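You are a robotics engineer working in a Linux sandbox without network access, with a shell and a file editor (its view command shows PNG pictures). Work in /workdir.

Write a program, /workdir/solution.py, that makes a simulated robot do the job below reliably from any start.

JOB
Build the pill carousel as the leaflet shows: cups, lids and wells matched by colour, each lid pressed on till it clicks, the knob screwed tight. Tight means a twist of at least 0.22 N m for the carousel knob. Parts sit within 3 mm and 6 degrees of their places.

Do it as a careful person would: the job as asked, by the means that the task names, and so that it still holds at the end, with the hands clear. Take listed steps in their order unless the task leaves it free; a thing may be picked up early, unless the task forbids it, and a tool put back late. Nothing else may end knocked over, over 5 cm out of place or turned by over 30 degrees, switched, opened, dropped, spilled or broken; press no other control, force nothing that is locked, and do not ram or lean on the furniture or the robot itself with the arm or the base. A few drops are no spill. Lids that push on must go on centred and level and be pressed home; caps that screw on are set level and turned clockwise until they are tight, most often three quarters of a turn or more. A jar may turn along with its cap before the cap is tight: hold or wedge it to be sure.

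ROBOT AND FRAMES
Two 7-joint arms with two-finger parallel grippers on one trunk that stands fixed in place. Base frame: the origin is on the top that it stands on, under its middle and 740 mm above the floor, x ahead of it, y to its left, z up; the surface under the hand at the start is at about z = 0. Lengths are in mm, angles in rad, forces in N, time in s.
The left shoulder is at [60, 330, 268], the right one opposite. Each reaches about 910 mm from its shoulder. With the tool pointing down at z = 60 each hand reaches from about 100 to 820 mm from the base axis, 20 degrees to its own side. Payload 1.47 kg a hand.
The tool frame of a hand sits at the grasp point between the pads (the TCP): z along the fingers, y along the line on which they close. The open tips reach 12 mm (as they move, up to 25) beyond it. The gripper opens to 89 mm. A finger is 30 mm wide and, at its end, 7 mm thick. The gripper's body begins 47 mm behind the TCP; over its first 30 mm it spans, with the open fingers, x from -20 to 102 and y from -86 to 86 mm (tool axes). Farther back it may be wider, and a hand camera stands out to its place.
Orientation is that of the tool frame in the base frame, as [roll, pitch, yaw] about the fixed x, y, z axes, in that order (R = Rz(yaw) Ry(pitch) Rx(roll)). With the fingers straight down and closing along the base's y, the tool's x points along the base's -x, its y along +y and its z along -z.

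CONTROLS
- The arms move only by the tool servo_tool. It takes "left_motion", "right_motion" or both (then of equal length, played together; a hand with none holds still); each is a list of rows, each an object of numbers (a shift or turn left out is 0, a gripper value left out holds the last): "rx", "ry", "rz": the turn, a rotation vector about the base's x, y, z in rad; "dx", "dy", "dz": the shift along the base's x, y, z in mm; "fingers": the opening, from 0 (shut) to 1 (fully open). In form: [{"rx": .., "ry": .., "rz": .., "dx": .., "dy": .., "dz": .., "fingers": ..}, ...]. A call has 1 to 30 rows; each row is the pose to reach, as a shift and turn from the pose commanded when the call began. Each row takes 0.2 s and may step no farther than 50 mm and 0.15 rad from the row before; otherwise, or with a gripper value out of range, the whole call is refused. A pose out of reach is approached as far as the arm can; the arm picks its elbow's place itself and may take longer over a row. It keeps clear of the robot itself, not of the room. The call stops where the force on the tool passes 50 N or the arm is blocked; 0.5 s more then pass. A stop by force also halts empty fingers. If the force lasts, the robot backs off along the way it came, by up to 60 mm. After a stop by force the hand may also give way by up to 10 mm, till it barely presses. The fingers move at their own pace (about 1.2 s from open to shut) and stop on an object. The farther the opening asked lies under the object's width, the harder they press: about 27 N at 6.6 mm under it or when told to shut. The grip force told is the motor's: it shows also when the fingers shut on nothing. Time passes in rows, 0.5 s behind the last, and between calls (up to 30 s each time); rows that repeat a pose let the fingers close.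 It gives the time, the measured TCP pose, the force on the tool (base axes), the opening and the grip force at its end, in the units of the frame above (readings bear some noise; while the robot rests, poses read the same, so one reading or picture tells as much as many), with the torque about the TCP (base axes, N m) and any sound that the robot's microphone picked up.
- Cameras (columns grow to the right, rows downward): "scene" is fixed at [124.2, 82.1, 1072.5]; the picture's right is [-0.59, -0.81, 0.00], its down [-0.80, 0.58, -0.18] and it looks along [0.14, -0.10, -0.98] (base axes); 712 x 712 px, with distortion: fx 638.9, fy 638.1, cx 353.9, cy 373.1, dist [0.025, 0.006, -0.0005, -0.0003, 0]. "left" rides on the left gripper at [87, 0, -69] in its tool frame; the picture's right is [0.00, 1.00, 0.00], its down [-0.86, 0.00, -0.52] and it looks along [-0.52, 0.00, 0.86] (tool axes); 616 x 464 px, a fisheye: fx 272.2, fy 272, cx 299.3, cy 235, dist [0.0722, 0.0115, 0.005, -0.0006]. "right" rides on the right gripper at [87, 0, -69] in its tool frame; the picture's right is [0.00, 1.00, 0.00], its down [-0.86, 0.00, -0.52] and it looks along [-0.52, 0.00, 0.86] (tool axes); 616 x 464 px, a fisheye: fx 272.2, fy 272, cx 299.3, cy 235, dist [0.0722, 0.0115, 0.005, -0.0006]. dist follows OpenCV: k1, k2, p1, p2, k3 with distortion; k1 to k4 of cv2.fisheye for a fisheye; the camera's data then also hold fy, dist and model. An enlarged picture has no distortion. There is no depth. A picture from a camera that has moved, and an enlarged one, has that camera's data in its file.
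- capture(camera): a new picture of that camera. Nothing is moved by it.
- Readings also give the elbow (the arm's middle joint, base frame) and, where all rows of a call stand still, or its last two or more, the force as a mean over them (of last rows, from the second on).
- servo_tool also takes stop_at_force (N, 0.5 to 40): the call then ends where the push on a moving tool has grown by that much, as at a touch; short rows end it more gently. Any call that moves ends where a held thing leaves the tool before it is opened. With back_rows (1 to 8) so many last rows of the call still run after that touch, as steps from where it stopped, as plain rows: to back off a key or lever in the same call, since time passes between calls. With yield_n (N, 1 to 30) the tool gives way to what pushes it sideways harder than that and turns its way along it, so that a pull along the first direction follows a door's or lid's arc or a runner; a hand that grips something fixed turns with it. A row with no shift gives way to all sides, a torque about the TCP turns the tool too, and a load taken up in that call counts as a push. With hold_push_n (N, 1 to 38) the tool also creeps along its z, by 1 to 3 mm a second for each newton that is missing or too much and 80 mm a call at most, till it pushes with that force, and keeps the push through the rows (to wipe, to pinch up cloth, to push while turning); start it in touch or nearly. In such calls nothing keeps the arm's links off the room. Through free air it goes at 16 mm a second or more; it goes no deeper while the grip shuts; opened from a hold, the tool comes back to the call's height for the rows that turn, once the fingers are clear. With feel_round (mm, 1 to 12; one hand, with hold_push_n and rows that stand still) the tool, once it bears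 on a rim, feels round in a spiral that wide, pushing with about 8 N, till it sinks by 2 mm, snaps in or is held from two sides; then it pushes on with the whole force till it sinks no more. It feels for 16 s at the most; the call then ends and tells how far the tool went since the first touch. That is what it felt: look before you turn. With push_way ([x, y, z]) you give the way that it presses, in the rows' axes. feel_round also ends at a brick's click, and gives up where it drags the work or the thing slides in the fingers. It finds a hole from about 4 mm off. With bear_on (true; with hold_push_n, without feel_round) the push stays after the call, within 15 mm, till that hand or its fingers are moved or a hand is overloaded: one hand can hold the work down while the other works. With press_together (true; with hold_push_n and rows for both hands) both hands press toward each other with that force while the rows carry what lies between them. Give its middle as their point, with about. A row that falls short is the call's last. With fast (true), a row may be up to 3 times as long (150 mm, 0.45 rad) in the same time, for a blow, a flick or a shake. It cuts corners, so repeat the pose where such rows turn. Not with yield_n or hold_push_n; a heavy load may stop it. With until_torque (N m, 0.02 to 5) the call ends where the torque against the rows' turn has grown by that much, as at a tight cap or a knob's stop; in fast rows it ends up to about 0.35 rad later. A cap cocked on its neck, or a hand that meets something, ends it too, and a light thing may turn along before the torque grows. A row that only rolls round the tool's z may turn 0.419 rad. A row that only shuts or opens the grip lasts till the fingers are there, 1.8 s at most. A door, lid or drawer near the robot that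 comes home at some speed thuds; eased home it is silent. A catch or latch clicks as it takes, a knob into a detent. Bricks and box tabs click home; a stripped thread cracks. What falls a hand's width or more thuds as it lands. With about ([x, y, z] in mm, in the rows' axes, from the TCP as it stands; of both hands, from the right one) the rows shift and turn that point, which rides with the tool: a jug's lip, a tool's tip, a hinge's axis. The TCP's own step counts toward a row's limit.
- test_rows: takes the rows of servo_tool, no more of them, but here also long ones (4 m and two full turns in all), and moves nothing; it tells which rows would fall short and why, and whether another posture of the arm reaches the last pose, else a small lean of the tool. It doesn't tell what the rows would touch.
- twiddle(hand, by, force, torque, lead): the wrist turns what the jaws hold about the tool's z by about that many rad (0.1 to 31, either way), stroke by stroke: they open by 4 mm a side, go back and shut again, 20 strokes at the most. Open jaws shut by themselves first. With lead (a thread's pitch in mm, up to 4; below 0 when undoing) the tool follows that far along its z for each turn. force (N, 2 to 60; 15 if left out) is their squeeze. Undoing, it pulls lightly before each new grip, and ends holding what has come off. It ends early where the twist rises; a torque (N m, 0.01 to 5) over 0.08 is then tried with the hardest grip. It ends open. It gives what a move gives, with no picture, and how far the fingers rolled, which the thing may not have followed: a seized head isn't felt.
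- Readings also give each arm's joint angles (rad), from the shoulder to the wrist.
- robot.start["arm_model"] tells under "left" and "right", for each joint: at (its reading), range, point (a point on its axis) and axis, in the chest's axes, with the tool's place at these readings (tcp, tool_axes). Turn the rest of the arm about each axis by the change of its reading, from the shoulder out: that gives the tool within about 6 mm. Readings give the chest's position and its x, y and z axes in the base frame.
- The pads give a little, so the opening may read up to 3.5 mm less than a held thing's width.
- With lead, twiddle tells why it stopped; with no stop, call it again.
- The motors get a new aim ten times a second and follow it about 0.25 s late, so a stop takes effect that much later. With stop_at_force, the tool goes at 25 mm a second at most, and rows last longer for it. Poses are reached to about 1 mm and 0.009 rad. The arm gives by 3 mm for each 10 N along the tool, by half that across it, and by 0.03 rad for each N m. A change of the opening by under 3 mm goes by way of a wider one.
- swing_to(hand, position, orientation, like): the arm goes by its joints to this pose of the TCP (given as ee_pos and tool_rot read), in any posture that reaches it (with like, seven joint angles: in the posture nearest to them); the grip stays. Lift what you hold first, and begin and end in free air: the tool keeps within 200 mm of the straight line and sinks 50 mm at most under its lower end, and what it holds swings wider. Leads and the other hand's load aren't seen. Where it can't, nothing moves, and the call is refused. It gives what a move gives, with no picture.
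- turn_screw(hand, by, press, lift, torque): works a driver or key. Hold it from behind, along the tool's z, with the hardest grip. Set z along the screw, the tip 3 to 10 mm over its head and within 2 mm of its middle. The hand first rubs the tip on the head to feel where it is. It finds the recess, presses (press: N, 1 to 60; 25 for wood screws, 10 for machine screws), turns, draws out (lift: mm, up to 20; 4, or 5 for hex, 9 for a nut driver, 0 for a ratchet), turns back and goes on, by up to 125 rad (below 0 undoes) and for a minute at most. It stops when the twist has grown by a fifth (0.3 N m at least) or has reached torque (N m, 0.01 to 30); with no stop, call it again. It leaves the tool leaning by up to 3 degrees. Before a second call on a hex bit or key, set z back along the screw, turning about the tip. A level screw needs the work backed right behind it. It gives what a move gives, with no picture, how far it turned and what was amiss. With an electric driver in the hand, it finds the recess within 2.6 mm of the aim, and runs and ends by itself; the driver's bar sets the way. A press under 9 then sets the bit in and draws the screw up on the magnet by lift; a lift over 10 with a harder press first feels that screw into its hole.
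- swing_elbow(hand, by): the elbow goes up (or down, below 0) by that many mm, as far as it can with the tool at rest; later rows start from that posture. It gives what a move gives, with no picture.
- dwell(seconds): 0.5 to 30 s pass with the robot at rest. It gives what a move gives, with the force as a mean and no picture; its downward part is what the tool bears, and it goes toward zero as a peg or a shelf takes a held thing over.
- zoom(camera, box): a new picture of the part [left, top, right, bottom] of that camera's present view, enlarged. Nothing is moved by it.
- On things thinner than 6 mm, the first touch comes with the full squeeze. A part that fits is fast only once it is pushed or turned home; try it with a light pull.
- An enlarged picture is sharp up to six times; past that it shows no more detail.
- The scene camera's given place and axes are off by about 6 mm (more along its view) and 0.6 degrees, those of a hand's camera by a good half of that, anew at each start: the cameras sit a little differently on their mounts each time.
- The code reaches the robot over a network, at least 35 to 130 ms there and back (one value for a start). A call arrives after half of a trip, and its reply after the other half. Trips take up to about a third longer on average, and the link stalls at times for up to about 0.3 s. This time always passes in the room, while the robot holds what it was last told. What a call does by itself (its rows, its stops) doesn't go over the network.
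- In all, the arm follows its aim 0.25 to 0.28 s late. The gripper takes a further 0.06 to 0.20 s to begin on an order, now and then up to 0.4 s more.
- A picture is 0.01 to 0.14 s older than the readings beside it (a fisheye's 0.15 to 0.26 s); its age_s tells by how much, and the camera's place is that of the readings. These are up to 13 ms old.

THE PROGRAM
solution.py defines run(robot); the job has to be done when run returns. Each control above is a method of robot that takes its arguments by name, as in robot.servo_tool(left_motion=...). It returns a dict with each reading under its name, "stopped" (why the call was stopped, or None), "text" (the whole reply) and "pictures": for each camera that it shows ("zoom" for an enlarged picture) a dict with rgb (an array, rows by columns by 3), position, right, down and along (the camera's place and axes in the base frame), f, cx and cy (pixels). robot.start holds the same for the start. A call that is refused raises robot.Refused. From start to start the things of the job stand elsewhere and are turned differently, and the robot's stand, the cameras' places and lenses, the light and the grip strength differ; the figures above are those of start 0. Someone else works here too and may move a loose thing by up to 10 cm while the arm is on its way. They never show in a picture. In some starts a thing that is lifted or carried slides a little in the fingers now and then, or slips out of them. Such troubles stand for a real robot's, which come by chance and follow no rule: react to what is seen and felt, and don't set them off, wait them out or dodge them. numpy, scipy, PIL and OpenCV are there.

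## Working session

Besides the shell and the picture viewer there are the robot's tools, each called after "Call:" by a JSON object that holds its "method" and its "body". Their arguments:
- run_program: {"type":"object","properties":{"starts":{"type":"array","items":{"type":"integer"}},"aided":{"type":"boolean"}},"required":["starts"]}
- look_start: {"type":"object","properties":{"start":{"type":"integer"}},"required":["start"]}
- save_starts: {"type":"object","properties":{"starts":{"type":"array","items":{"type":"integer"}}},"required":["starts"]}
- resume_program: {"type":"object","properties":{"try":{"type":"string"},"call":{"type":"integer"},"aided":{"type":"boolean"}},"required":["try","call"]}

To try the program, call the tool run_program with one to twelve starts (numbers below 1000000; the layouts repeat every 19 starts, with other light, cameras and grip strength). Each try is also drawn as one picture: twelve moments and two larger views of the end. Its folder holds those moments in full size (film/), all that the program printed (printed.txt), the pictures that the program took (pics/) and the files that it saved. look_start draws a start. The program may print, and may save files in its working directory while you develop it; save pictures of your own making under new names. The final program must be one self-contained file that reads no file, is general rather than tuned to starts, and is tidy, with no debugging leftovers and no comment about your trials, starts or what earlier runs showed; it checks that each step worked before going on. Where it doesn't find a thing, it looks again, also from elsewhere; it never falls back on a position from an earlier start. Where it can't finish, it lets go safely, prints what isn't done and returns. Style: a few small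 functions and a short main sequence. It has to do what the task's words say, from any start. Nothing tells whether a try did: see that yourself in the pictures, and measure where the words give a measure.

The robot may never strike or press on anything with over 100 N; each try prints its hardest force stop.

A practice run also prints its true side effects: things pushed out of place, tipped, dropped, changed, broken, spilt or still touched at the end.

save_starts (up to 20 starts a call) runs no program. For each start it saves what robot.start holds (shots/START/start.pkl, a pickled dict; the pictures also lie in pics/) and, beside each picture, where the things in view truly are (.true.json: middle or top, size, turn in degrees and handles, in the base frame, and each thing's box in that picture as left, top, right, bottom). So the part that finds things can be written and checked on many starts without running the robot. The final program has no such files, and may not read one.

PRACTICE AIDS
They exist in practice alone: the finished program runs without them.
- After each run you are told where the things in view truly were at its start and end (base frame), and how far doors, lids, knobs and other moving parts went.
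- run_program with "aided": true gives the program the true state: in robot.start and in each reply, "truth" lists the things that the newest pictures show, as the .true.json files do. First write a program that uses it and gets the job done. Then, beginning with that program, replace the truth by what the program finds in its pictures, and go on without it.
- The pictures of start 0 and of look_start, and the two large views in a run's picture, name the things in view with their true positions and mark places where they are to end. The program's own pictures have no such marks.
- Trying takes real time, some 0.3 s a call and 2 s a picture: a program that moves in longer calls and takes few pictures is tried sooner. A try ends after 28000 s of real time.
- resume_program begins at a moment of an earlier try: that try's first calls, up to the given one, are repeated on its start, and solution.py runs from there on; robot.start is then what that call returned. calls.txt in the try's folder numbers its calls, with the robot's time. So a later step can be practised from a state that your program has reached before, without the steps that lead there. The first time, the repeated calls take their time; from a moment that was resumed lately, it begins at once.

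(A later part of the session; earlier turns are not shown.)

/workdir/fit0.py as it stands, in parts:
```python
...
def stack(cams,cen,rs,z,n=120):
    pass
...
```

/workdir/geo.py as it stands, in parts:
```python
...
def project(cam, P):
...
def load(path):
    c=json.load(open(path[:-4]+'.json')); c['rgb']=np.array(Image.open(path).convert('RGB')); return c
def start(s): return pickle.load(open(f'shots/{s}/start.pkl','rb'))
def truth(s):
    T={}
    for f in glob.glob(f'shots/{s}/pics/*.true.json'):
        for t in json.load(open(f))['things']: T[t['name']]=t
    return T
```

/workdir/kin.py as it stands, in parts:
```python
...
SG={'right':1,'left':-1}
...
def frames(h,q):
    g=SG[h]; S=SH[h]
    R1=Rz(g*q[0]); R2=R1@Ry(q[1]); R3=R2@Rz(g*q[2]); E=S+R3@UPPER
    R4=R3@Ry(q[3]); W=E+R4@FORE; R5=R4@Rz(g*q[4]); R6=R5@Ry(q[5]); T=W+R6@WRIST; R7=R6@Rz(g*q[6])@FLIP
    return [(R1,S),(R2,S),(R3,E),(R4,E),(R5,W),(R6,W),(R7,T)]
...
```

View /workdir/v/a.png

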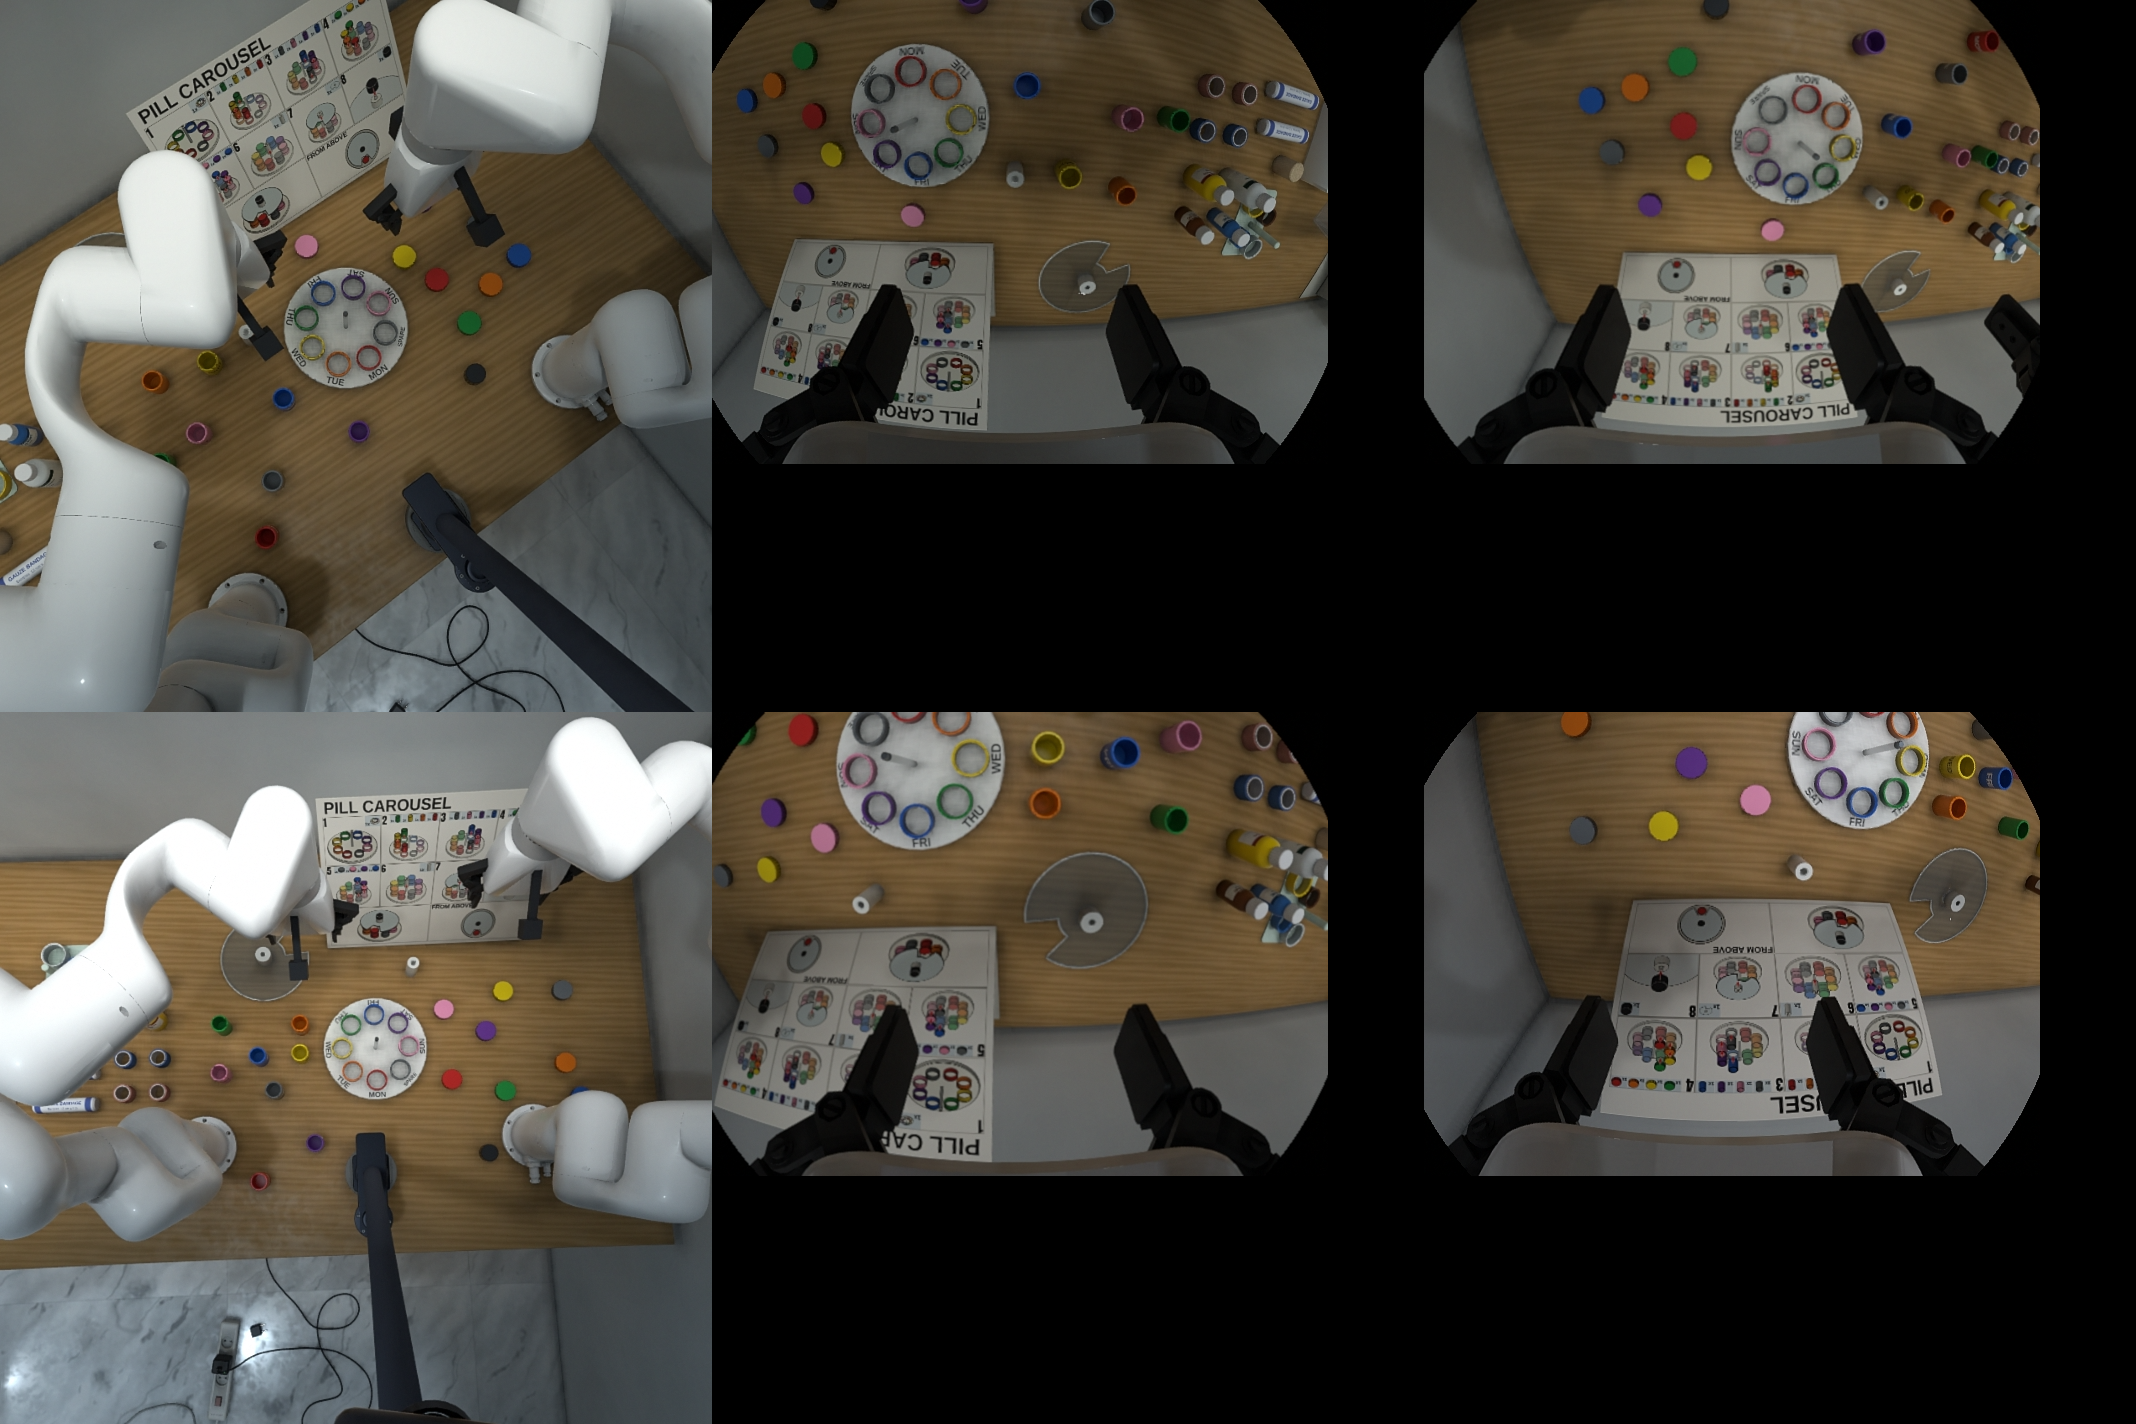

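```bash
cd /workdir && python - <<'E'
from geo import *
T=truth(0)
print(list(T.values())[0]); print(list(T))
st=start(0); print(st.keys()); print({k:v for k,v in st['pictures']['left'].items() if k!='rgb'})
E
cat runs/010_start10/printed.txt | head -40; tail -5 runs/010_start10/calls.txt | cut -c1-300
```

```text
{'name': 'carousel base', 'centre': [345.0, -71.0, 50.0], 'size': [212.0, 212.0, 100.0], 'yaw': -92.0, 'tilt': 0, 'foot_top_z': [0.0, 100.0], 'box': [132, 38, 279, 190]}
['carousel base', 'red pill cup', 'orange pill cup', 'yellow pill cup', 'green pill cup', 'blue pill cup', 'purple pill cup', 'pink pill cup', 'grey pill cup', 'spacer sleeve', 'carousel cover', 'red cup lid', 'orange cup lid', 'yellow cup lid', 'green cup lid', 'blue cup lid']
dict_keys(['stopped', 'text', 'time', 'left_ee_pos', 'left_tool_rot', 'left_wrist_force', 'left_wrist_torque', 'left_finger_gap', 'left_grasp_force', 'left_joint angles', 'left_elbow', 'right_ee_pos', 'right_tool_rot', 'right_wrist_force', 'right_wrist_torque', 'right_finger_gap', 'right_grasp_force', 'right_joint angles', 'right_elbow', 'chest position', 'chest axes', 'pictures', 'arm_model'])
{'position': array([298.6,  64.8, 409.3]), 'right': array([ 2.e-04,  1.e+00, -6.e-04]), 'down': array([8.556e-01, 1.000e-04, 5.176e-01]), 'along': array([ 5.176e-01, -6.000e-04, -8.556e-01]), 'f': 272.2, 'cx': 299.3, 'cy': 235.0, 'fy': 272.0, 'dist': array([ 0.0722,  0.0115,  0.005 , -0.0006]), 'model': 'fisheye', 'age_s': 0.224}
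[ 3.   -1.07 -1.5   2.15  2.04 -1.35 -2.3 ] 313.1 [-3.136, 0.002, 1.128]
grip 314.3 r [276.4 -41.6 126.1] F [-3.1, 1.3, 0.8] T [0.02, 0.03, 0.05] gap 33.1 27.6 []
push 315.9 r [276.4 -41.5 126.1] F [-3.3, -0.1, 5.2] T [-0.05, 0.09, 0.03] gap 33.1 27.2 []
roll 317.6 r [274.9 -39.2 126. ] F [-4.1, 3.9, 4.0] T [0.06, 0.09, 0.05] gap 33.1 27.8 []
roll 319.1 r [276.7 -37.7 125.6] F [-1.7, 7.5, 4.8] T [0.16, -0.31, 0.02] gap 33.1 28.4 []
roll 320.7 r [278.9 -39.4 124.8] F [4.2, 5.6, 3.8] T [-0.27, -0.36, -0.03] gap 33.6 27.7 []
roll 322.3 r [277.9 -42.1 124.6] F [2.1, -1.5, 4.9] T [0.03, -0.08, 0.04] gap 33.0 28.2 []
[ 2.96 -1.1  -1.47  2.19  2.   -1.33 -2.12] 327.1 [-3.105, -0.03, 0.965]
grip 328.4 r [276.  -41.6 122.3] F [-5.0, 2.9, -0.3] T [-0.04, -0.01, 0.0] gap 34.0 28.5 []
push 330.0 r [276.  -41.6 122.3] F [-3.7, 0.7, 4.2] T [-0.05, -0.01, -0.05] gap 34.0 28.1 []
roll 331.6 r [275.7 -40.5 121.9] F [-3.4, 2.8, 3.7] T [-0.13, 0.03, -0.02] gap 34.0 28.5 []
roll 333.1 r [276.5 -40.1 121. ] F [-2.2, 2.3, 4.3] T [0.04, -0.16, 0.02] gap 33.8 28.0 []
roll 334.7 r [276.9 -40.6 120.1] F [-1.4, 2.4, 2.6] T [-0.49, -0.19, -0.03] gap 34.0 28.3 []
roll 336.3 r [276.7 -41.  119.6] F [-0.7, 0.1, 5.7] T [-0.13, 0.08, 0.05] gap 34.0 27.6 []
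[ 2.96 -1.1  -1.48  2.2   1.99 -1.32 -2.11] 341.1 [-3.114, -0.038, 0.971]
grip 342.4 r [276.2 -41.3 118.1] F [-2.0, 2.1, 0.9] T [0.0, 0.0, -0.03] gap 34.0 27.2 []
push 344.0 r [276.2 -41.3 118. ] F [-2.6, -0.2, 5.1] T [-0.05, 0.04, -0.02] gap 34.0 27.8 []
roll 345.7 r [276.1 -40.6 117.6] F [-1.8, 5.0, 3.3] T [-0.41, 0.25, -0.02] gap 34.0 28.1 []
roll 347.3 r [276.9 -40.4 116.7] F [-2.5, 1.1, 5.7] T [0.0, -0.22, 0.04] gap 33.6 28.1 []
roll 348.9 r [277.2 -40.4 115.9] F [-0.9, 3.4, 3.8] T [-0.46, -0.21, 0.03] gap 34.2 28.3 []
roll 350.4 r [277.3 -40.8 115.3] F [-1.2, 1.6, 4.1] T [-0.19, 0.15, 0.04] gap 34.2 27.7 []
[ 2.98 -1.12 -1.49  2.21  1.96 -1.34 -2.13] 355.2 [-3.137, -0.037, 1.021]
grip 356.6 r [276.5 -41.3 113.1] F [-3.5, 1.7, 0.4] T [0.03, 0.0, 0.03] gap 33.4 27.4 []
push 358.1 r [276.5 -41.2 113.1] F [-4.1, -0.3, 4.8] T [0.02, 0.01, 0.06] gap 33.4 28.3 []
roll 359.7 r [276.1 -40.2 112.6] F [-3.3, 3.4, 4.4] T [-0.23, 0.18, -0.01] gap 33.9 27.9 []
roll 361.3 r [276.9 -39.5 112. ] F [-2.0, 4.7, 6.3] T [-0.07, 0.13, 0.01] gap 33.9 27.5 []
roll 362.9 r [277.6 -40.1 111.4] F [-1.2, 3.7, 4.5] T [-0.24, -0.25, 0.03] gap 33.3 28.0 []
roll 364.4 r [277.6 -41.  111. ] F [-1.8, 2.0, 7.0] T [-0.35, 0.31, 0.02] gap 34.2 27.6 []
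[ 3.   -1.12 -1.51  2.2   1.95 -1.35 -2.21] 369.2 [3.131, -0.019, 1.104]
grip 370.4 r [276.6 -41.3 108.5] F [-2.2, 1.6, 0.2] T [0.03, 0.07, 0.0] gap 33.4 27.8 []
push 372.0 r [276.6 -41.3 108.5] F [-4.0, -0.7, 5.2] T [0.01, 0.03, 0.0] gap 33.4 27.8 []
roll 373.5 r [275.8 -40.2 108.1] F [-3.1, 4.6, 4.1] T [-0.36, -0.05, 0.03] gap 33.4 28.3 []
roll 375.3 r [276.6 -39.2 107.8] F [-1.3, 3.4, 8.0] T [0.06, 0.37, 0.04] gap 33.4 27.9 []
roll 376.9 r [277.6 -39.8 107.4] F [0.4, 3.4, 3.8] T [-0.09, 0.07, 0.07] gap 33.4 28.2 []
roll 378.5 r [277.7 -40.5 106.8] F [0.6, 1.6, 5.1] T [-0.38, 0.17, 0.04] gap 33.4 28.2 []
[ 3.02 -1.09 -1.54  2.2   1.95 -1.34 -2.32] 383.7 [3.108, -0.009, 1.224]
grip 385.0 r [276.7 -41.2 104.4] F [-3.6, 1.4, 0.6] T [0.03, 0.08, -0.02] gap 33.7 27.9 []
push 386.6 r [276.7 -41.2 104.4] F [-3.5, 0.1, 5.5] T [0.04, 0.14, 0.02] gap 33.7 28.0 []
roll 388.0 r [276.3 -40.9 104. ] F [-1.1, -0.6, 0.5] T [0.26, -0.03, 0.0] gap 33.3 27.6 ['stopped in row 5 (right hand): the torque grew by the amount asked; the commanded pose is now the measured one']
[ 3.02 -0.99 -1.59  2.18  2.04 -1.24 -1.73]
181 385.0 s servo_tool
182 386.6 s servo_tool
183 388.0 s servo_tool
184 388.1 s capture
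185 388.1 s zoom
```

```bash
cd /workdir && python - <<'E'
from geo import *
for s in range(19):
    T=truth(s)
    print(s,' '.join(f"{k.replace(' pill cup','C').replace(' cup lid','L').replace('carousel ','').replace('spacer ','')}:{t['centre'][0]:.0f},{t['centre'][1]:.0f}" for k,t in T.items()))
E
python - <<'E'
import sys; sys.path.insert(0,'/workdir')
import os; os.chdir('/workdir')
from geo import *
for s in range(19):
    st=start(s); print(s,st['left_ee_pos'],st['right_ee_pos'],st['left_tool_rot'],st['right_tool_rot'], st['right_elbow'], st['left_elbow'])
E
```

```text
0 base:345,-71 redC:139,234 orangeC:453,241 yellowC:427,150 greenC:333,305 blueC:303,86 purpleC:187,19 pinkC:339,230 greyC:205,177 sleeve:426,72 cover:651,213 redL:321,-248 orangeL:259,-318 yellowL:387,-228 greenL:226,-246 blueL:271,-391
1 base:336,14 redC:314,416 orangeC:453,194 yellowC:374,183 greenC:433,282 blueC:287,282 purpleC:165,107 pinkC:354,321 greyC:196,269 sleeve:397,402 cover:622,268 redL:325,-151 orangeL:368,-362 yellowL:473,-212 greenL:155,-43 blueL:210,-296
2 base:370,-20 redC:158,244 orangeC:483,196 yellowC:400,128 greenC:308,363 blueC:411,240 purpleC:324,195 pinkC:464,354 greyC:230,167 sleeve:506,260 cover:645,210 redL:336,-190 orangeL:349,-365 yellowL:477,-261 greenL:258,-231 blueL:274,-415
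3 base:360,-63 redC:238,236 orangeC:441,118 yellowC:352,91 greenC:453,267 blueC:331,152 purpleC:173,-28 pinkC:413,189 greyC:240,112 sleeve:99,45 cover:643,156 redL:312,-210 orangeL:377,-388 yellowL:516,-240 greenL:187,-171 blueL:118,-439
4 base:381,36 redC:147,409 orangeC:462,232 yellowC:291,194 greenC:403,336 blueC:387,265 purpleC:226,152 pinkC:305,387 greyC:185,302 sleeve:470,421 cover:641,288 redL:356,-127 orangeL:334,-319 yellowL:450,-197 greenL:162,-49 blueL:189,-351
5 base:340,-83 redC:119,150 orangeC:426,190 yellowC:322,101 greenC:358,219 blueC:312,164 purpleC:154,80 pinkC:274,238 greyC:209,174 sleeve:377,115 cover:603,153 redL:184,-138 orangeL:299,-433 yellowL:371,-320 greenL:202,-236 blueL:156,-401
6 base:376,31 redC:239,291 orangeC:436,234 yellowC:366,185 greenC:426,297 blueC:357,270 purpleC:285,196 pinkC:268,375 greyC:196,163 sleeve:212,46 cover:623,262 redL:353,-134 orangeL:349,-287 yellowL:489,-197 greenL:154,-67 blueL:273,-331
7 base:250,-20 redC:-9,216 orangeC:301,130 yellowC:241,132 greenC:307,292 blueC:238,216 purpleC:60,107 pinkC:206,293 greyC:168,185 sleeve:414,-102 cover:455,205 redL:180,-173 orangeL:205,-405 yellowL:361,-290 greenL:152,-280 blueL:134,-431
8 base:359,-112 redC:296,187 orangeC:415,115 yellowC:445,59 greenC:399,177 blueC:347,82 purpleC:173,-79 pinkC:442,238 greyC:163,124 sleeve:223,225 cover:598,147 redL:344,-295 orangeL:462,-522 yellowL:404,-406 greenL:137,-219 blueL:299,-449
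9 base:341,-178 redC:131,78 orangeC:452,26 yellowC:320,0 greenC:461,129 blueC:434,-32 purpleC:193,-92 pinkC:350,164 greyC:356,85 sleeve:531,-135 cover:643,73 redL:337,-327 orangeL:231,-400 yellowL:411,-423 greenL:275,-335 blueL:136,-431
10 base:259,-37 redC:88,197 orangeC:385,248 yellowC:434,33 greenC:380,335 blueC:380,137 purpleC:256,151 pinkC:249,247 greyC:317,184 sleeve:194,129 cover:560,236 redL:329,-190 orangeL:318,-353 yellowL:386,-258 greenL:214,-219 blueL:175,-362
11 base:351,34 redC:237,373 orangeC:330,321 yellowC:202,117 greenC:384,228 blueC:410,290 purpleC:191,235 pinkC:393,366 greyC:285,197 sleeve:519,60 cover:560,301 redL:352,-127 orangeL:336,-306 yellowL:519,-173 greenL:192,-19 blueL:256,-268
12 base:317,-178 redC:401,108 orangeC:465,0 yellowC:391,42 greenC:506,133 blueC:326,161 purpleC:205,-19 pinkC:503,196 greyC:282,89 sleeve:229,167 cover:653,74 redL:392,-330 orangeL:390,-557 yellowL:517,-425 greenL:253,-331 blueL:184,-415
13 base:342,-78 redC:271,280 orangeC:428,237 yellowC:301,113 greenC:537,265 blueC:396,162 purpleC:215,93 pinkC:369,273 greyC:272,213 sleeve:456,146 cover:625,129 redL:382,-231 orangeL:388,-479 yellowL:469,-269 greenL:201,-229 blueL:360,-396
14 base:274,21 redC:263,407 orangeC:461,232 yellowC:433,167 greenC:474,314 blueC:343,199 purpleC:180,187 pinkC:332,286 greyC:247,181 sleeve:395,361 cover:627,235 redL:381,-133 orangeL:314,-323 yellowL:459,-220 greenL:254,-148 blueL:221,-271
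15 base:338,27 redC:185,303 orangeC:403,239 yellowC:279,171 greenC:353,320 blueC:347,196 purpleC:145,95 pinkC:366,398 greyC:157,208 sleeve:478,82 cover:612,299 redL:366,-144 orangeL:225,-226 yellowL:468,-219 greenL:149,-95 blueL:271,-371
16 base:293,-30 redC:166,315 orangeC:331,137 yellowC:273,124 greenC:442,270 blueC:321,232 purpleC:179,136 pinkC:262,305 greyC:166,251 sleeve:459,104 cover:595,262 redL:220,-199 orangeL:295,-317 yellowL:362,-300 greenL:123,-198 blueL:174,-434
17 base:333,-258 redC:137,45 orangeC:437,-8 yellowC:319,-97 greenC:370,106 blueC:315,-24 purpleC:145,-189 pinkC:407,-72 greyC:208,-27 sleeve:419,-404 cover:616,16 redL:360,-423 orangeL:356,-585 yellowL:463,-529 greenL:292,-435 blueL:139,-561
18 base:327,-72 redC:288,206 orangeC:462,167 yellowC:442,84 greenC:459,271 blueC:364,130 purpleC:231,84 pinkC:385,212 greyC:218,201 sleeve:309,278 cover:635,169 redL:332,-235 orangeL:313,-401 yellowL:407,-311 greenL:237,-260 blueL:144,-432
0 [386.2, 65.4, 339.5] [344.3, -186.5, 361.3] [3.142, 0.0, -3.142] [-3.142, 0.0, -3.141] [19.3, -454.3, 536.1] [58.3, 342.8, 563.7]
1 [344.4, 186.4, 356.4] [370.8, -125.8, 329.3] [3.142, 0.0, 3.141] [3.141, 0.0, -3.141] [44.2, -402.7, 558.7] [16.1, 451.7, 534.0]
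2 [371.5, 123.7, 338.5] [340.8, -192.9, 380.8] [-3.141, 0.0, 3.142] [3.142, 0.0, -3.141] [19.8, -456.8, 537.4] [38.5, 391.4, 558.0]
3 [376.0, 109.7, 313.2] [398.9, -234.9, 323.9] [3.142, 0.0, 3.141] [-3.141, 0.0, -3.141] [59.4, -487.7, 521.2] [40.9, 372.3, 561.6]
4 [422.1, 189.2, 289.6] [382.6, -83.7, 289.2] [3.14, 0.004, -3.142] [-3.141, 0.0, -3.142] [51.5, -350.5, 565.5] [63.2, 420.6, 550.5]
5 [389.7, 40.0, 296.6] [474.5, -423.5, 323.1] [3.141, 0.0, 3.141] [-3.141, 0.0, 3.141] [73.3, -275.4, 559.7] [63.8, 318.1, 564.6]
6 [417.4, 200.1, 300.5] [362.8, -147.7, 364.5] [-3.141, 0.0, 3.141] [3.142, 0.0, 3.142] [28.3, -410.2, 551.4] [26.1, 374.7, 561.4]
7 [379.8, 95.1, 292.1] [410.6, -213.2, 324.6] [3.141, 0.0, -3.141] [3.142, 0.0, 3.142] [71.5, -468.1, 531.8] [47.9, 360.7, 565.7]
8 [462.8, 4.8, 374.3] [394.7, -375.8, 319.3] [-3.141, 0.0, 3.142] [-3.141, 0.0, -3.142] [12.7, -198.1, 528.7] [142.5, 276.7, 548.3]
9 [388.5, -49.8, 317.4] [369.4, -458.6, 335.3] [-3.142, 0.0, 3.141] [3.141, 0.0, 3.141] [8.8, -232.0, 545.8] [111.2, 276.0, 555.1]
10 [379.5, 97.1, 292.8] [357.1, -160.7, 324.6] [3.141, 0.0, 3.141] [3.142, 0.0, -3.142] [29.2, -429.0, 548.8] [44.8, 359.9, 565.6]
11 [372.7, 120.0, 320.4] [366.0, -139.1, 333.9] [3.141, 0.0, 3.142] [-3.142, 0.0, 3.142] [34.4, -411.4, 554.0] [48.5, 398.9, 554.7]
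12 [461.6, -33.3, 254.9] [395.3, -504.4, 326.3] [-3.141, 0.0, -3.141] [-3.141, 0.0, 3.142] [49.8, -254.0, 556.1] [147.9, 258.4, 543.3]
13 [384.8, 72.8, 350.5] [426.8, -244.7, 283.2] [-3.142, 0.0, -3.141] [-3.142, 0.0, 3.14] [110.4, -526.1, 487.7] [55.8, 344.1, 567.5]
14 [367.1, 135.8, 339.5] [370.9, -126.0, 307.6] [3.141, 0.0, 3.141] [-3.141, 0.0, 3.141] [34.2, -387.3, 560.3] [40.8, 407.6, 556.3]
15 [363.6, 145.6, 322.7] [359.2, -156.2, 352.7] [-3.142, 0.0, 3.142] [-3.141, 0.0, -3.141] [24.7, -418.4, 550.8] [36.6, 420.7, 551.4]
16 [478.0, 130.4, 289.1] [393.6, -243.5, 300.8] [3.142, 0.0, 3.141] [3.141, 0.002, -3.142] [28.7, -467.1, 531.4] [93.8, 314.6, 561.7]
17 [387.6, -56.8, 324.3] [68.1, -730.3, 311.8] [3.142, 0.0, 3.141] [3.141, 0.0, 3.141] [55.7, -305.1, 565.1] [117.2, 270.2, 555.3]
18 [455.4, 83.1, 384.5] [360.7, -290.2, 329.7] [-3.142, 0.0, -3.141] [-3.14, 0.0, -3.141] [18.7, -529.1, 484.2] [98.5, 302.8, 562.3]
```

```bash
cd /workdir && mkdir -p old && cp solution.py old/exp_solution.py && cat > armfit.py <<'E'
from geo import *
from kin import *
import sys
# frame index, centre a, centre b, radius   (right arm; y mirrored for left)
CAPS=[(0,(0,0,-268),(0,0,-110),52),(0,(0,0,-110),(0,0,0),55),(0,(0,-15,0),(0,85,0),52),(1,(0,85,0),(0,60,110),48),(1,(0,60,110),(0,0,190),48),
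 (2,(-52,0,-100),(0,10,0),50),(3,(0,10,0),(0,-80,0),48),(3,(0,-80,0),(-70,-50,90),45),(3,(-77,0,140),(-77,0,200),45),
 (4,(0,0,-140),(0,-65,-50),38),(4,(0,-65,-50),(0,-65,0),38),(5,(0,0,0),(0,20,0),45),(5,(-76,0,-15),(-76,0,100),45)]
def spheres(h,q):
    F=frames(h,q); out=[]
    for k,a,b,r in CAPS:
        for t in np.linspace(0,1,3):
            p=(np.array(a)*(1-t)+np.array(b)*t)*[1,SG[h],1]
            out.append((F[k][1]+F[k][0]@p,r,k))
    return out
if __name__=='__main__':
  ims=[]
  for s in map(int,sys.argv[1:]):
    st=start(s); c=st['pictures']['scene']; im=cv2.resize(np.array(c['rgb']),None,fx=1.4,fy=1.4)
    for h in ('left','right'):
        for p,r,k in spheres(h,np.array(st[h+'_joint angles'])):
            u=project(c,p)*1.4; z=(p-c['position'])@c['along']
            cv2.circle(im,(int(u[0]),int(u[1])),int(1.4*c['f']*r/z),[(255,0,0),(0,160,0),(0,0,255),(255,0,255),(0,190,190),(255,128,0)][k],1)
    ims.append(im)
  Image.fromarray(np.vstack([np.hstack(ims[:2]),np.hstack(ims[2:])])).save('v/a.png')
E
python armfit.py 7 5 17 12
```

```text
(no output)
```

View /workdir/v/a.png

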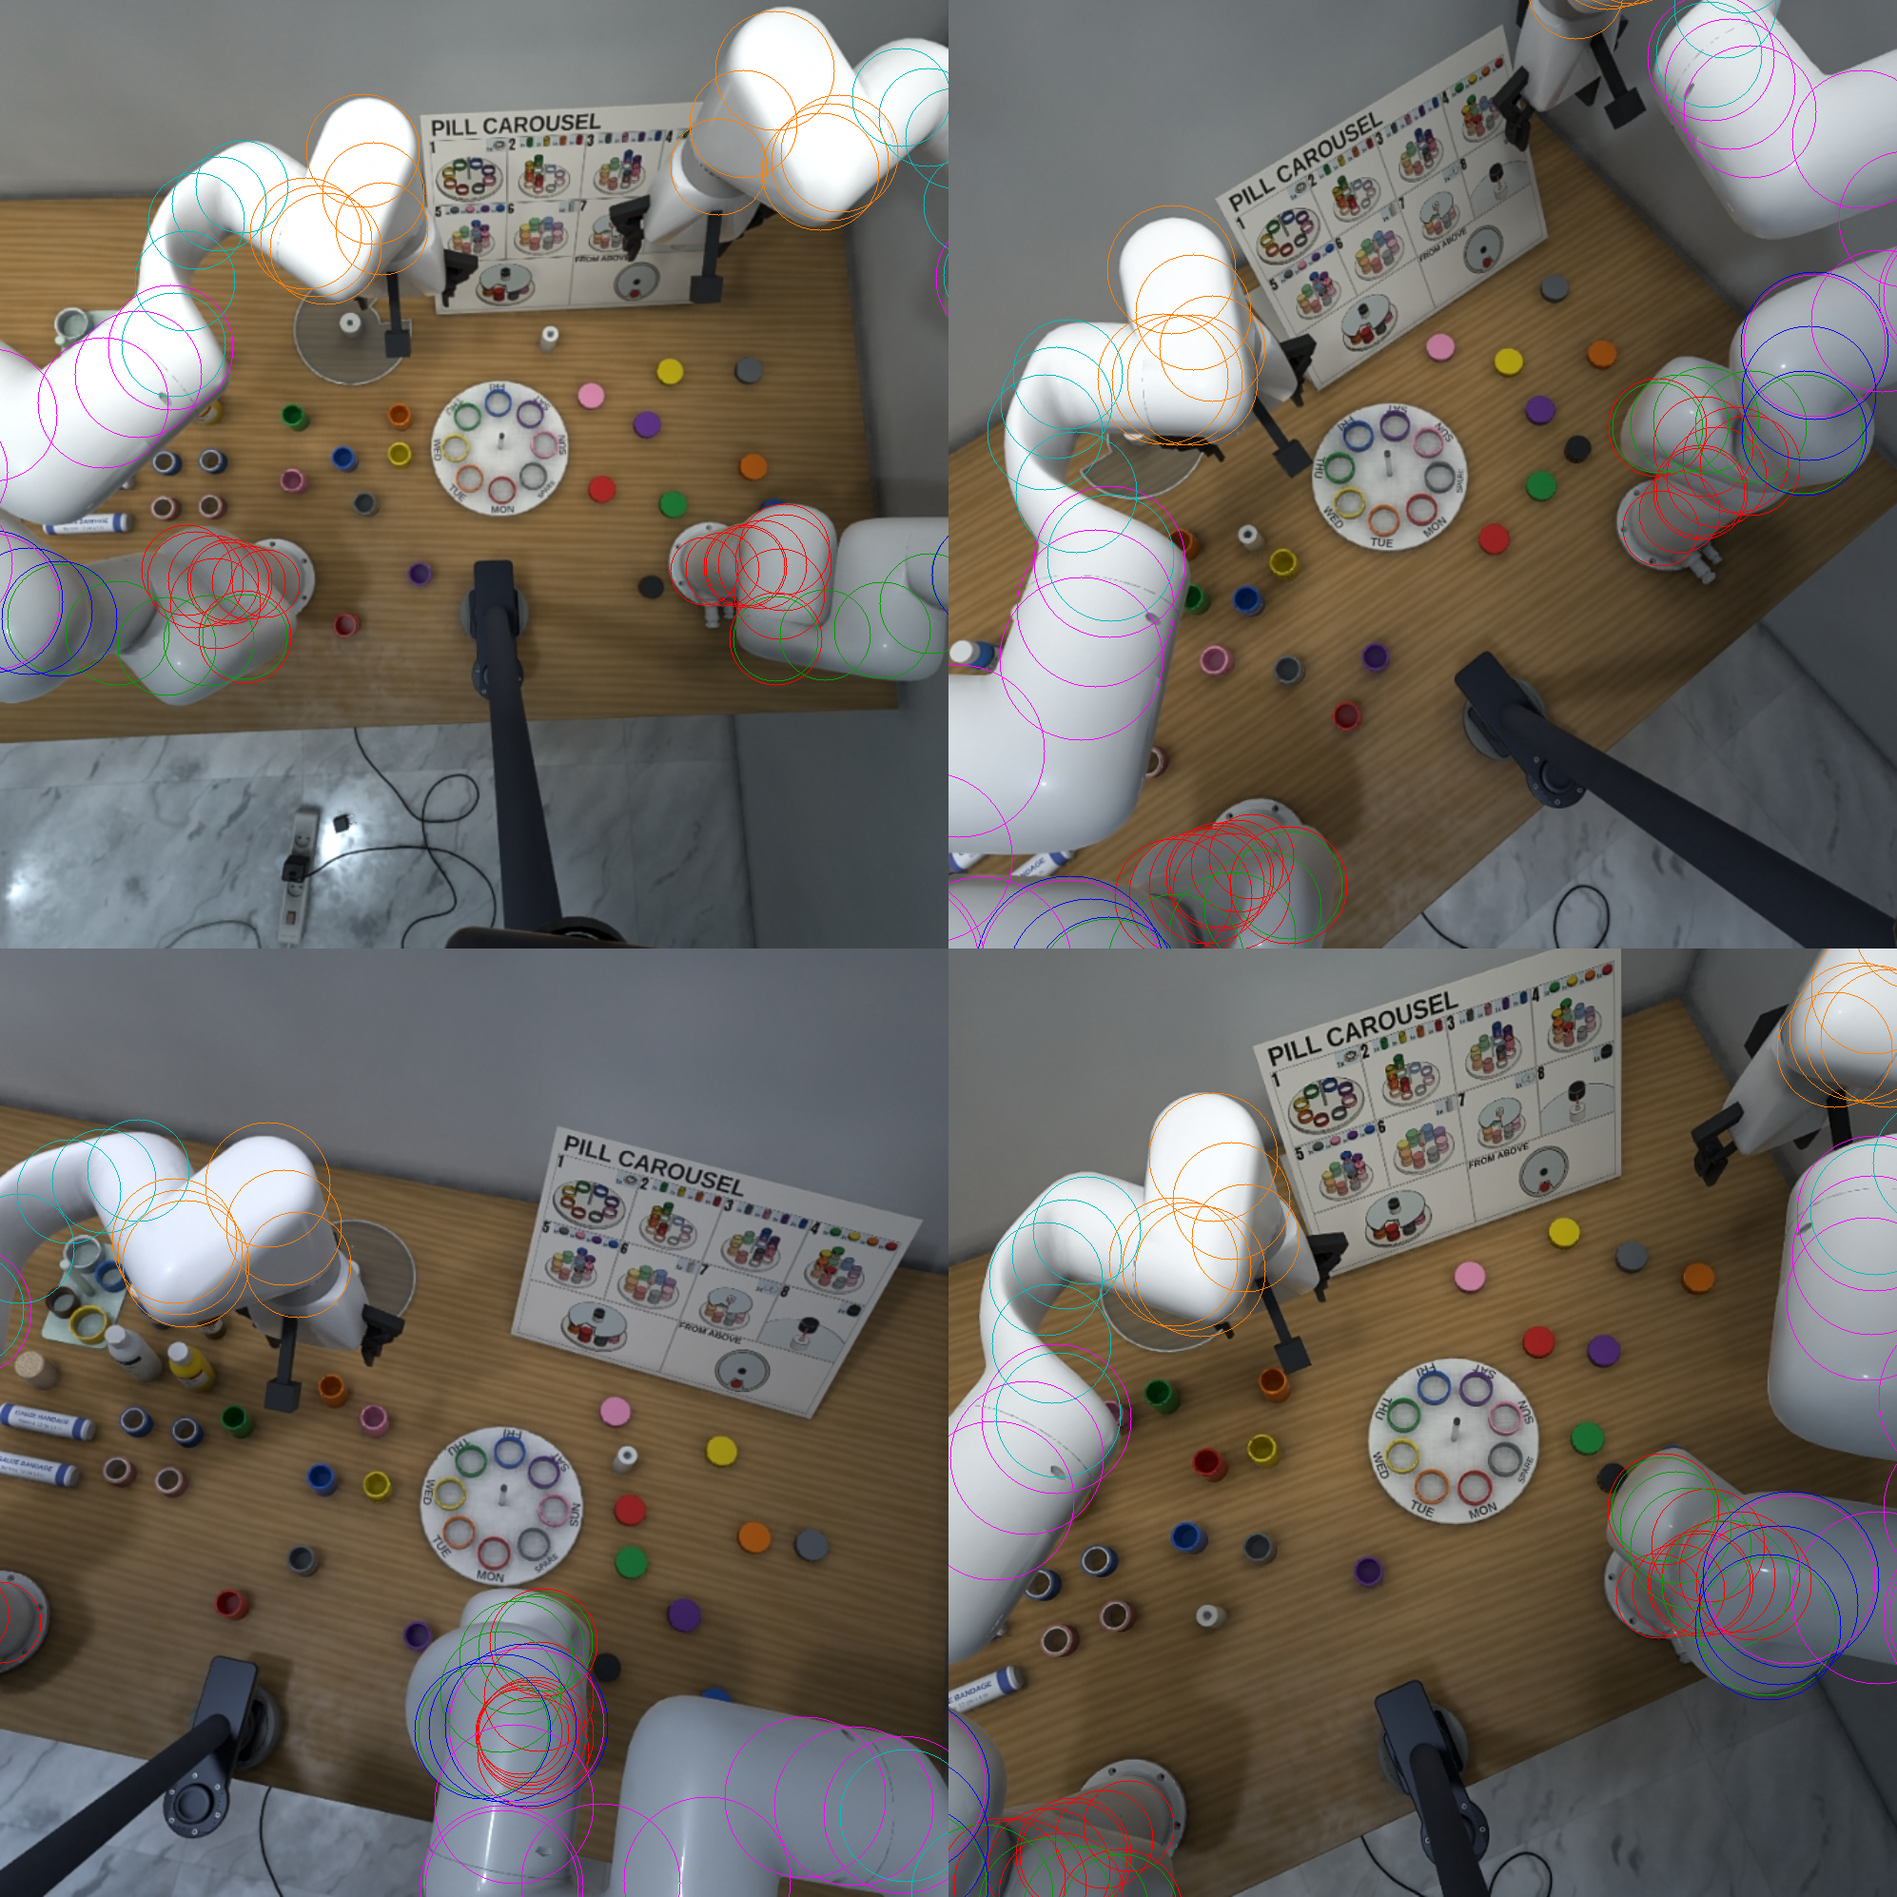

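```bash
cd /workdir && cat > t_wood.py <<'E'
from geo import *
import sys
def chroma(rgb):
    l=np.log(rgb.astype(np.float32)+4); return np.stack([l[...,0]-l[...,1],l[...,1]-l[...,2]],-1)
ims=[]
for s in map(int,sys.argv[1:]):
    st=start(s)
    for h in ('left','right'):
        c=st['pictures'][h]; im=cv2.GaussianBlur(c['rgb'],(0,0),1); ch=chroma(im)
        ref=np.median(ch[10:150,120:500].reshape(-1,2),0)
        # along / across the wood tint
        d=ch-ref
        m=(np.abs(d[...,0])<0.09)&(np.abs(d[...,1])<0.22)
        print(s,h,ref.round(2),np.percentile(d[m],[1,99],axis=0).round(2).tolist(),np.percentile(im[m][:,1],[1,50,99]))
        o=np.clip(im*1.5,0,255).astype(np.uint8); o[m]=o[m]*0.3+np.array([0,170,170])
        ims.append(o)
Image.fromarray(np.vstack([np.hstack(ims[i:i+4]) for i in range(0,len(ims),4)])).resize((1848,int(348*len(ims)/4))).save('v/a.png')
E
python t_wood.py 1 3 5 8 11 13 17 18
```

```text
1 left [0.21 0.37] [[-0.06, -0.17], [0.05, 0.1]] [41. 74. 94.]
1 right [0.21 0.36] [[-0.06, -0.15], [0.05, 0.12]] [34. 65. 90.]
3 left [0.21 0.39] [[-0.06, -0.16], [0.05, 0.11]] [38. 73. 91.]
3 right [0.14 0.31] [[-0.06, -0.14], [0.05, 0.1]] [36. 62. 85.]
5 left [0.2  0.35] [[-0.07, -0.16], [0.04, 0.12]] [ 47.15  96.   118.  ]
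5 right [0.23 0.41] [[-0.07, -0.17], [0.04, 0.09]] [33. 69. 93.]
8 left [0.16 0.35] [[-0.07, -0.17], [0.04, 0.09]] [ 46.  91. 117.]
8 right [0.18 0.35] [[-0.06, -0.14], [0.04, 0.09]] [ 41.  75. 107.]
11 left [0.19 0.32] [[-0.06, -0.17], [0.04, 0.08]] [ 49.  86. 113.]
11 right [0.15 0.29] [[-0.06, -0.14], [0.05, 0.1]] [ 46.  91. 125.]
13 left [0.22 0.39] [[-0.07, -0.16], [0.05, 0.1]] [ 44.  80. 102.]
13 right [0.2  0.37] [[-0.06, -0.15], [0.05, 0.1]] [ 42.  78. 104.]
17 left [0.19 0.32] [[-0.07, -0.16], [0.06, 0.13]] [36. 81. 96.]
17 right [0.   0.02] [[-0.09, -0.15], [0.07, 0.12]] [  0.  53. 124.]
18 left [0.24 0.4 ] [[-0.07, -0.17], [0.04, 0.09]] [ 51.  93. 114.]
18 right [0.21 0.41] [[-0.06, -0.16], [0.05, 0.11]] [39. 74. 99.]
```

View /workdir/v/a.png

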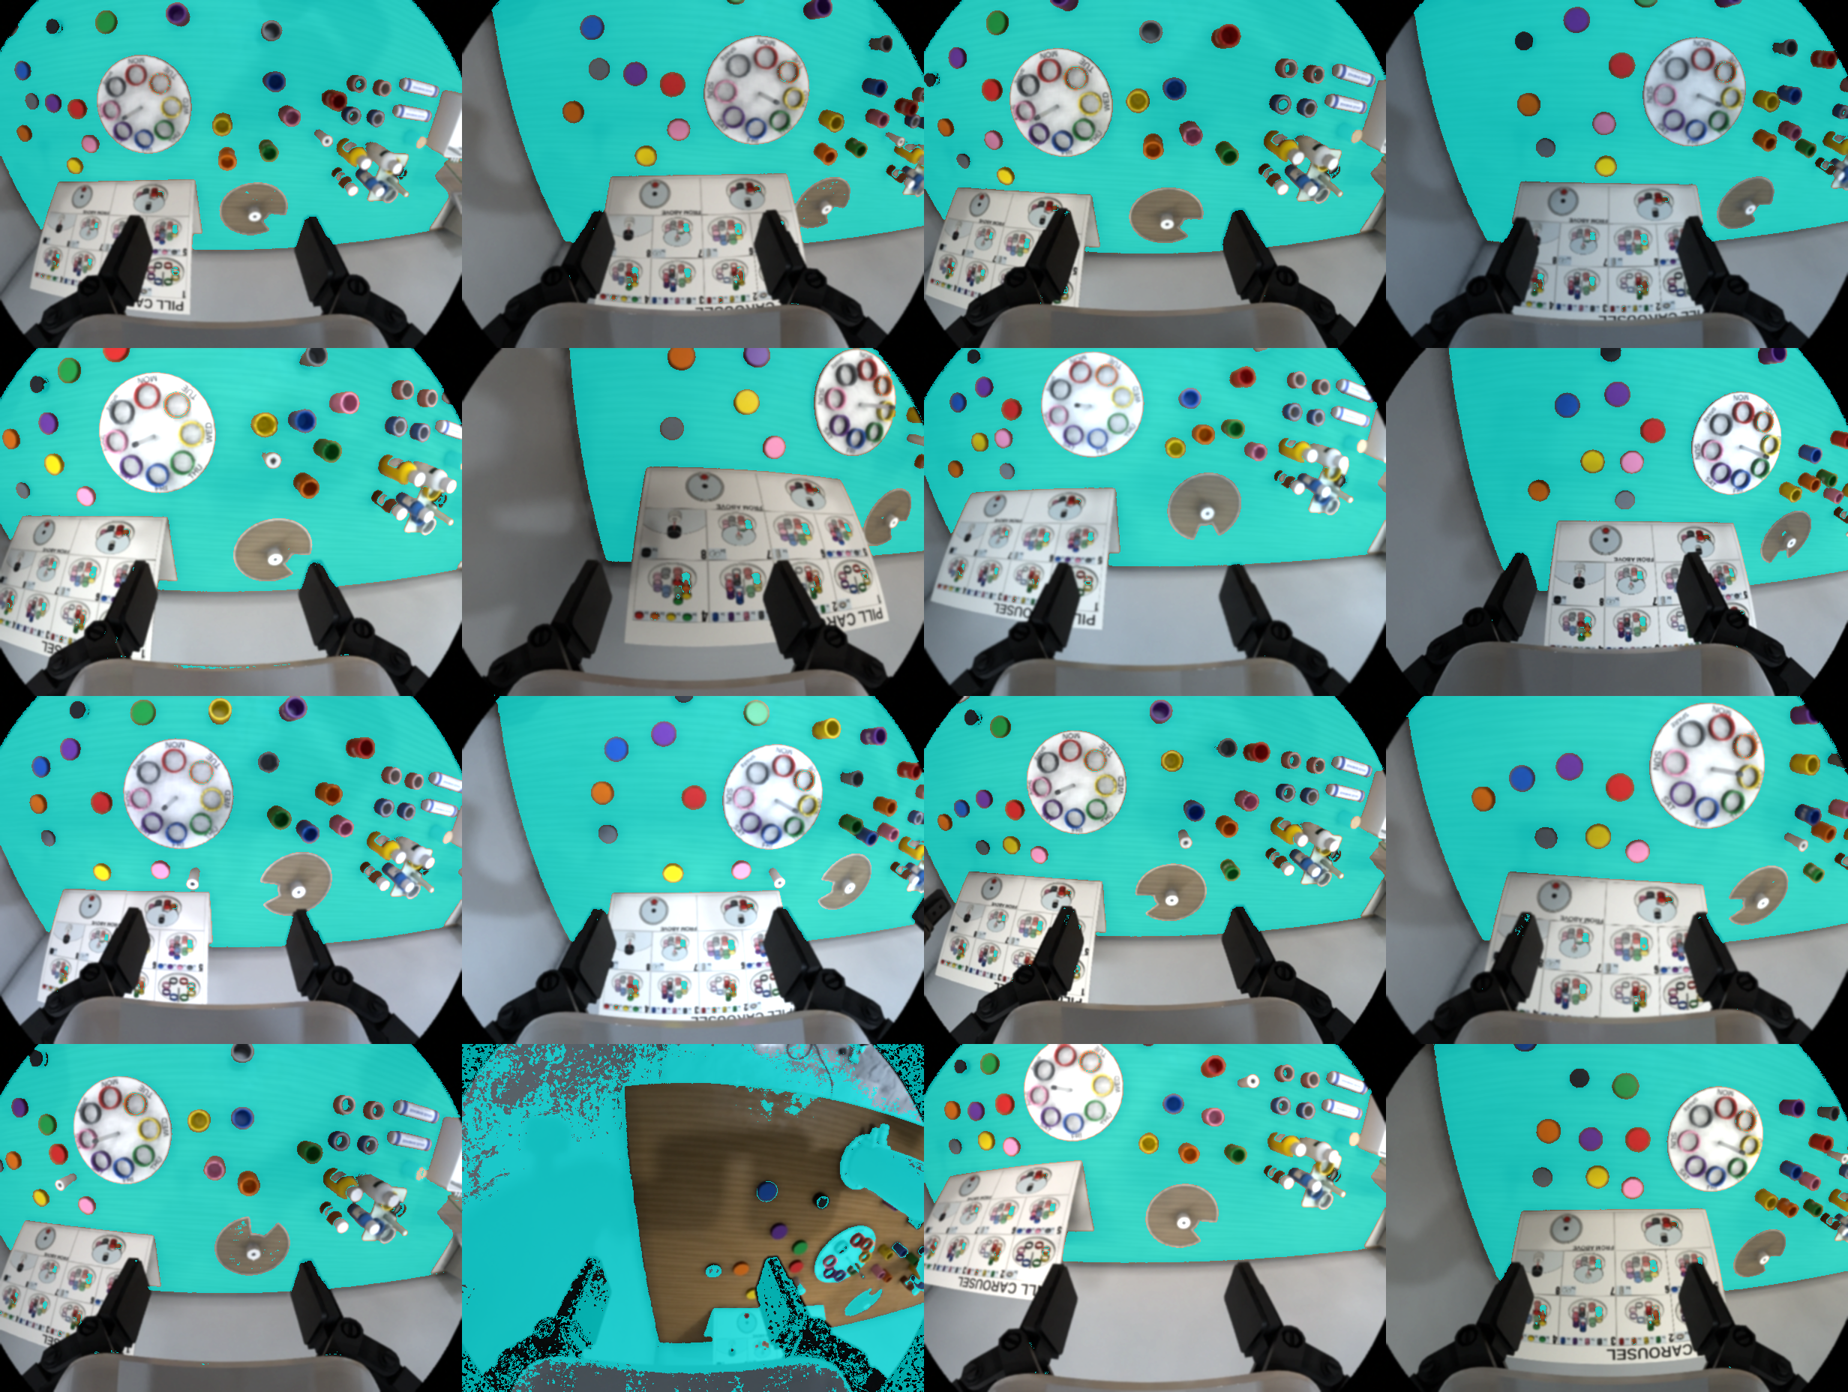

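```bash
cd /workdir && python - <<'E'
from geo import *
from scipy.optimize import least_squares
np.set_printoptions(precision=0,suppress=True)
k=712/966
for s,pts in ((7,[(444,320),(429,117)]),(17,[(521,1358-966),(568,1148-966),(826,1444-966),(939,1243-966)]),(12,[(1650-966,1198-966),(1651-966,-5)])):
    c=start(s)['pictures']['scene']
    for i in range(0,len(pts),2):
        b=least_squares(lambda v:project(c,[v[0],v[1],0])-np.array(pts[i])*k,[500,0]).x
        t=least_squares(lambda v:project(c,[v[0],b[1],v[1]])-np.array(pts[i+1])*k,[600,200]).x
        print(s,b,t,np.degrees(np.arctan2(t[1],t[0]-b[0])))
E
ls runs/00[2-5]*/pics | head -80; python - <<'E'
import pickle
S=pickle.load(open('/workdir/runs/004_start10/shots10.pkl','rb'))
print([(s[0],s[1]) for s in S])
E
```

```text
7 [478.  65.] [607. 287.] 65.7157310778511
17 [ 575. -222.] [1006. -117.] -15.187283173457596
17 [ 534. -638.] [660. 289.] 66.49479593244207
12 [ 585. -532.] [719. 259.] 62.696484428340916
runs/002_start11/pics:
000_left.json
000_left.png
000_right.json
000_right.png
000_scene.json
000_scene.png
002_scene.json
002_scene.png
003_zoom.json
003_zoom.png
004_zoom.json
004_zoom.png
005_zoom.json
005_zoom.png
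006_zoom.json
006_zoom.png
007_zoom.json
007_zoom.png
008_zoom.json
008_zoom.png
009_zoom.json
009_zoom.png

runs/003_start17/pics:
000_left.json
000_left.png
000_right.json
000_right.png
000_scene.json
000_scene.png

runs/004_start10/pics:
000_left.json
000_left.png
000_right.json
000_right.png
000_scene.json
000_scene.png
005_left.json
005_left.png
006_zoom.json
006_zoom.png
010_left.json
010_left.png
011_zoom.json
011_zoom.png
014_left.json
014_left.png
015_zoom.json
015_zoom.png
019_left.json
019_left.png
020_zoom.json
020_zoom.png
023_left.json
023_left.png
024_zoom.json
024_zoom.png
025_zoom.json
025_zoom.png
026_zoom.json
026_zoom.png
030_left.json
030_left.png
031_zoom.json
031_zoom.png
036_left.json
036_left.png
037_zoom.json
037_zoom.png
042_left.json
042_left.png
043_zoom.json
043_zoom.png
048_scene.json
048_scene.png
049_zoom.json
049_zoom.png
050_left.json
[('base', 'left'), ('basez', 'left'), ('base', 'left'), ('basez', 'left'), ('base', 'left'), ('basez', 'left'), ('base', 'left'), ('basez', 'left'), ('base', 'left'), ('basez', 'left'), ('basez', 'left'), ('basez', 'left'), ('blue pill cup', 'left'), ('blue pill cupz', 'left'), ('spacer sleeve', 'left'), ('spacer sleevez', 'left'), ('carousel cover', 'left'), ('carousel coverz', 'left'), ('grip', 'scene'), ('gripz', 'scene'), ('grip', 'left'), ('grip', 'scene'), ('gripz', 'scene'), ('grip', 'left'), ('grip', 'scene'), ('gripz', 'scene'), ('grip', 'left'), ('grip', 'scene'), ('gripz', 'scene'), ('grip', 'left'), ('grip', 'scene'), ('gripz', 'scene'), ('grip', 'left'), ('grip', 'scene'), ('gripz', 'scene'), ('grip', 'left'), ('grip', 'scene'), ('gripz', 'scene'), ('mast', 'left')]
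```

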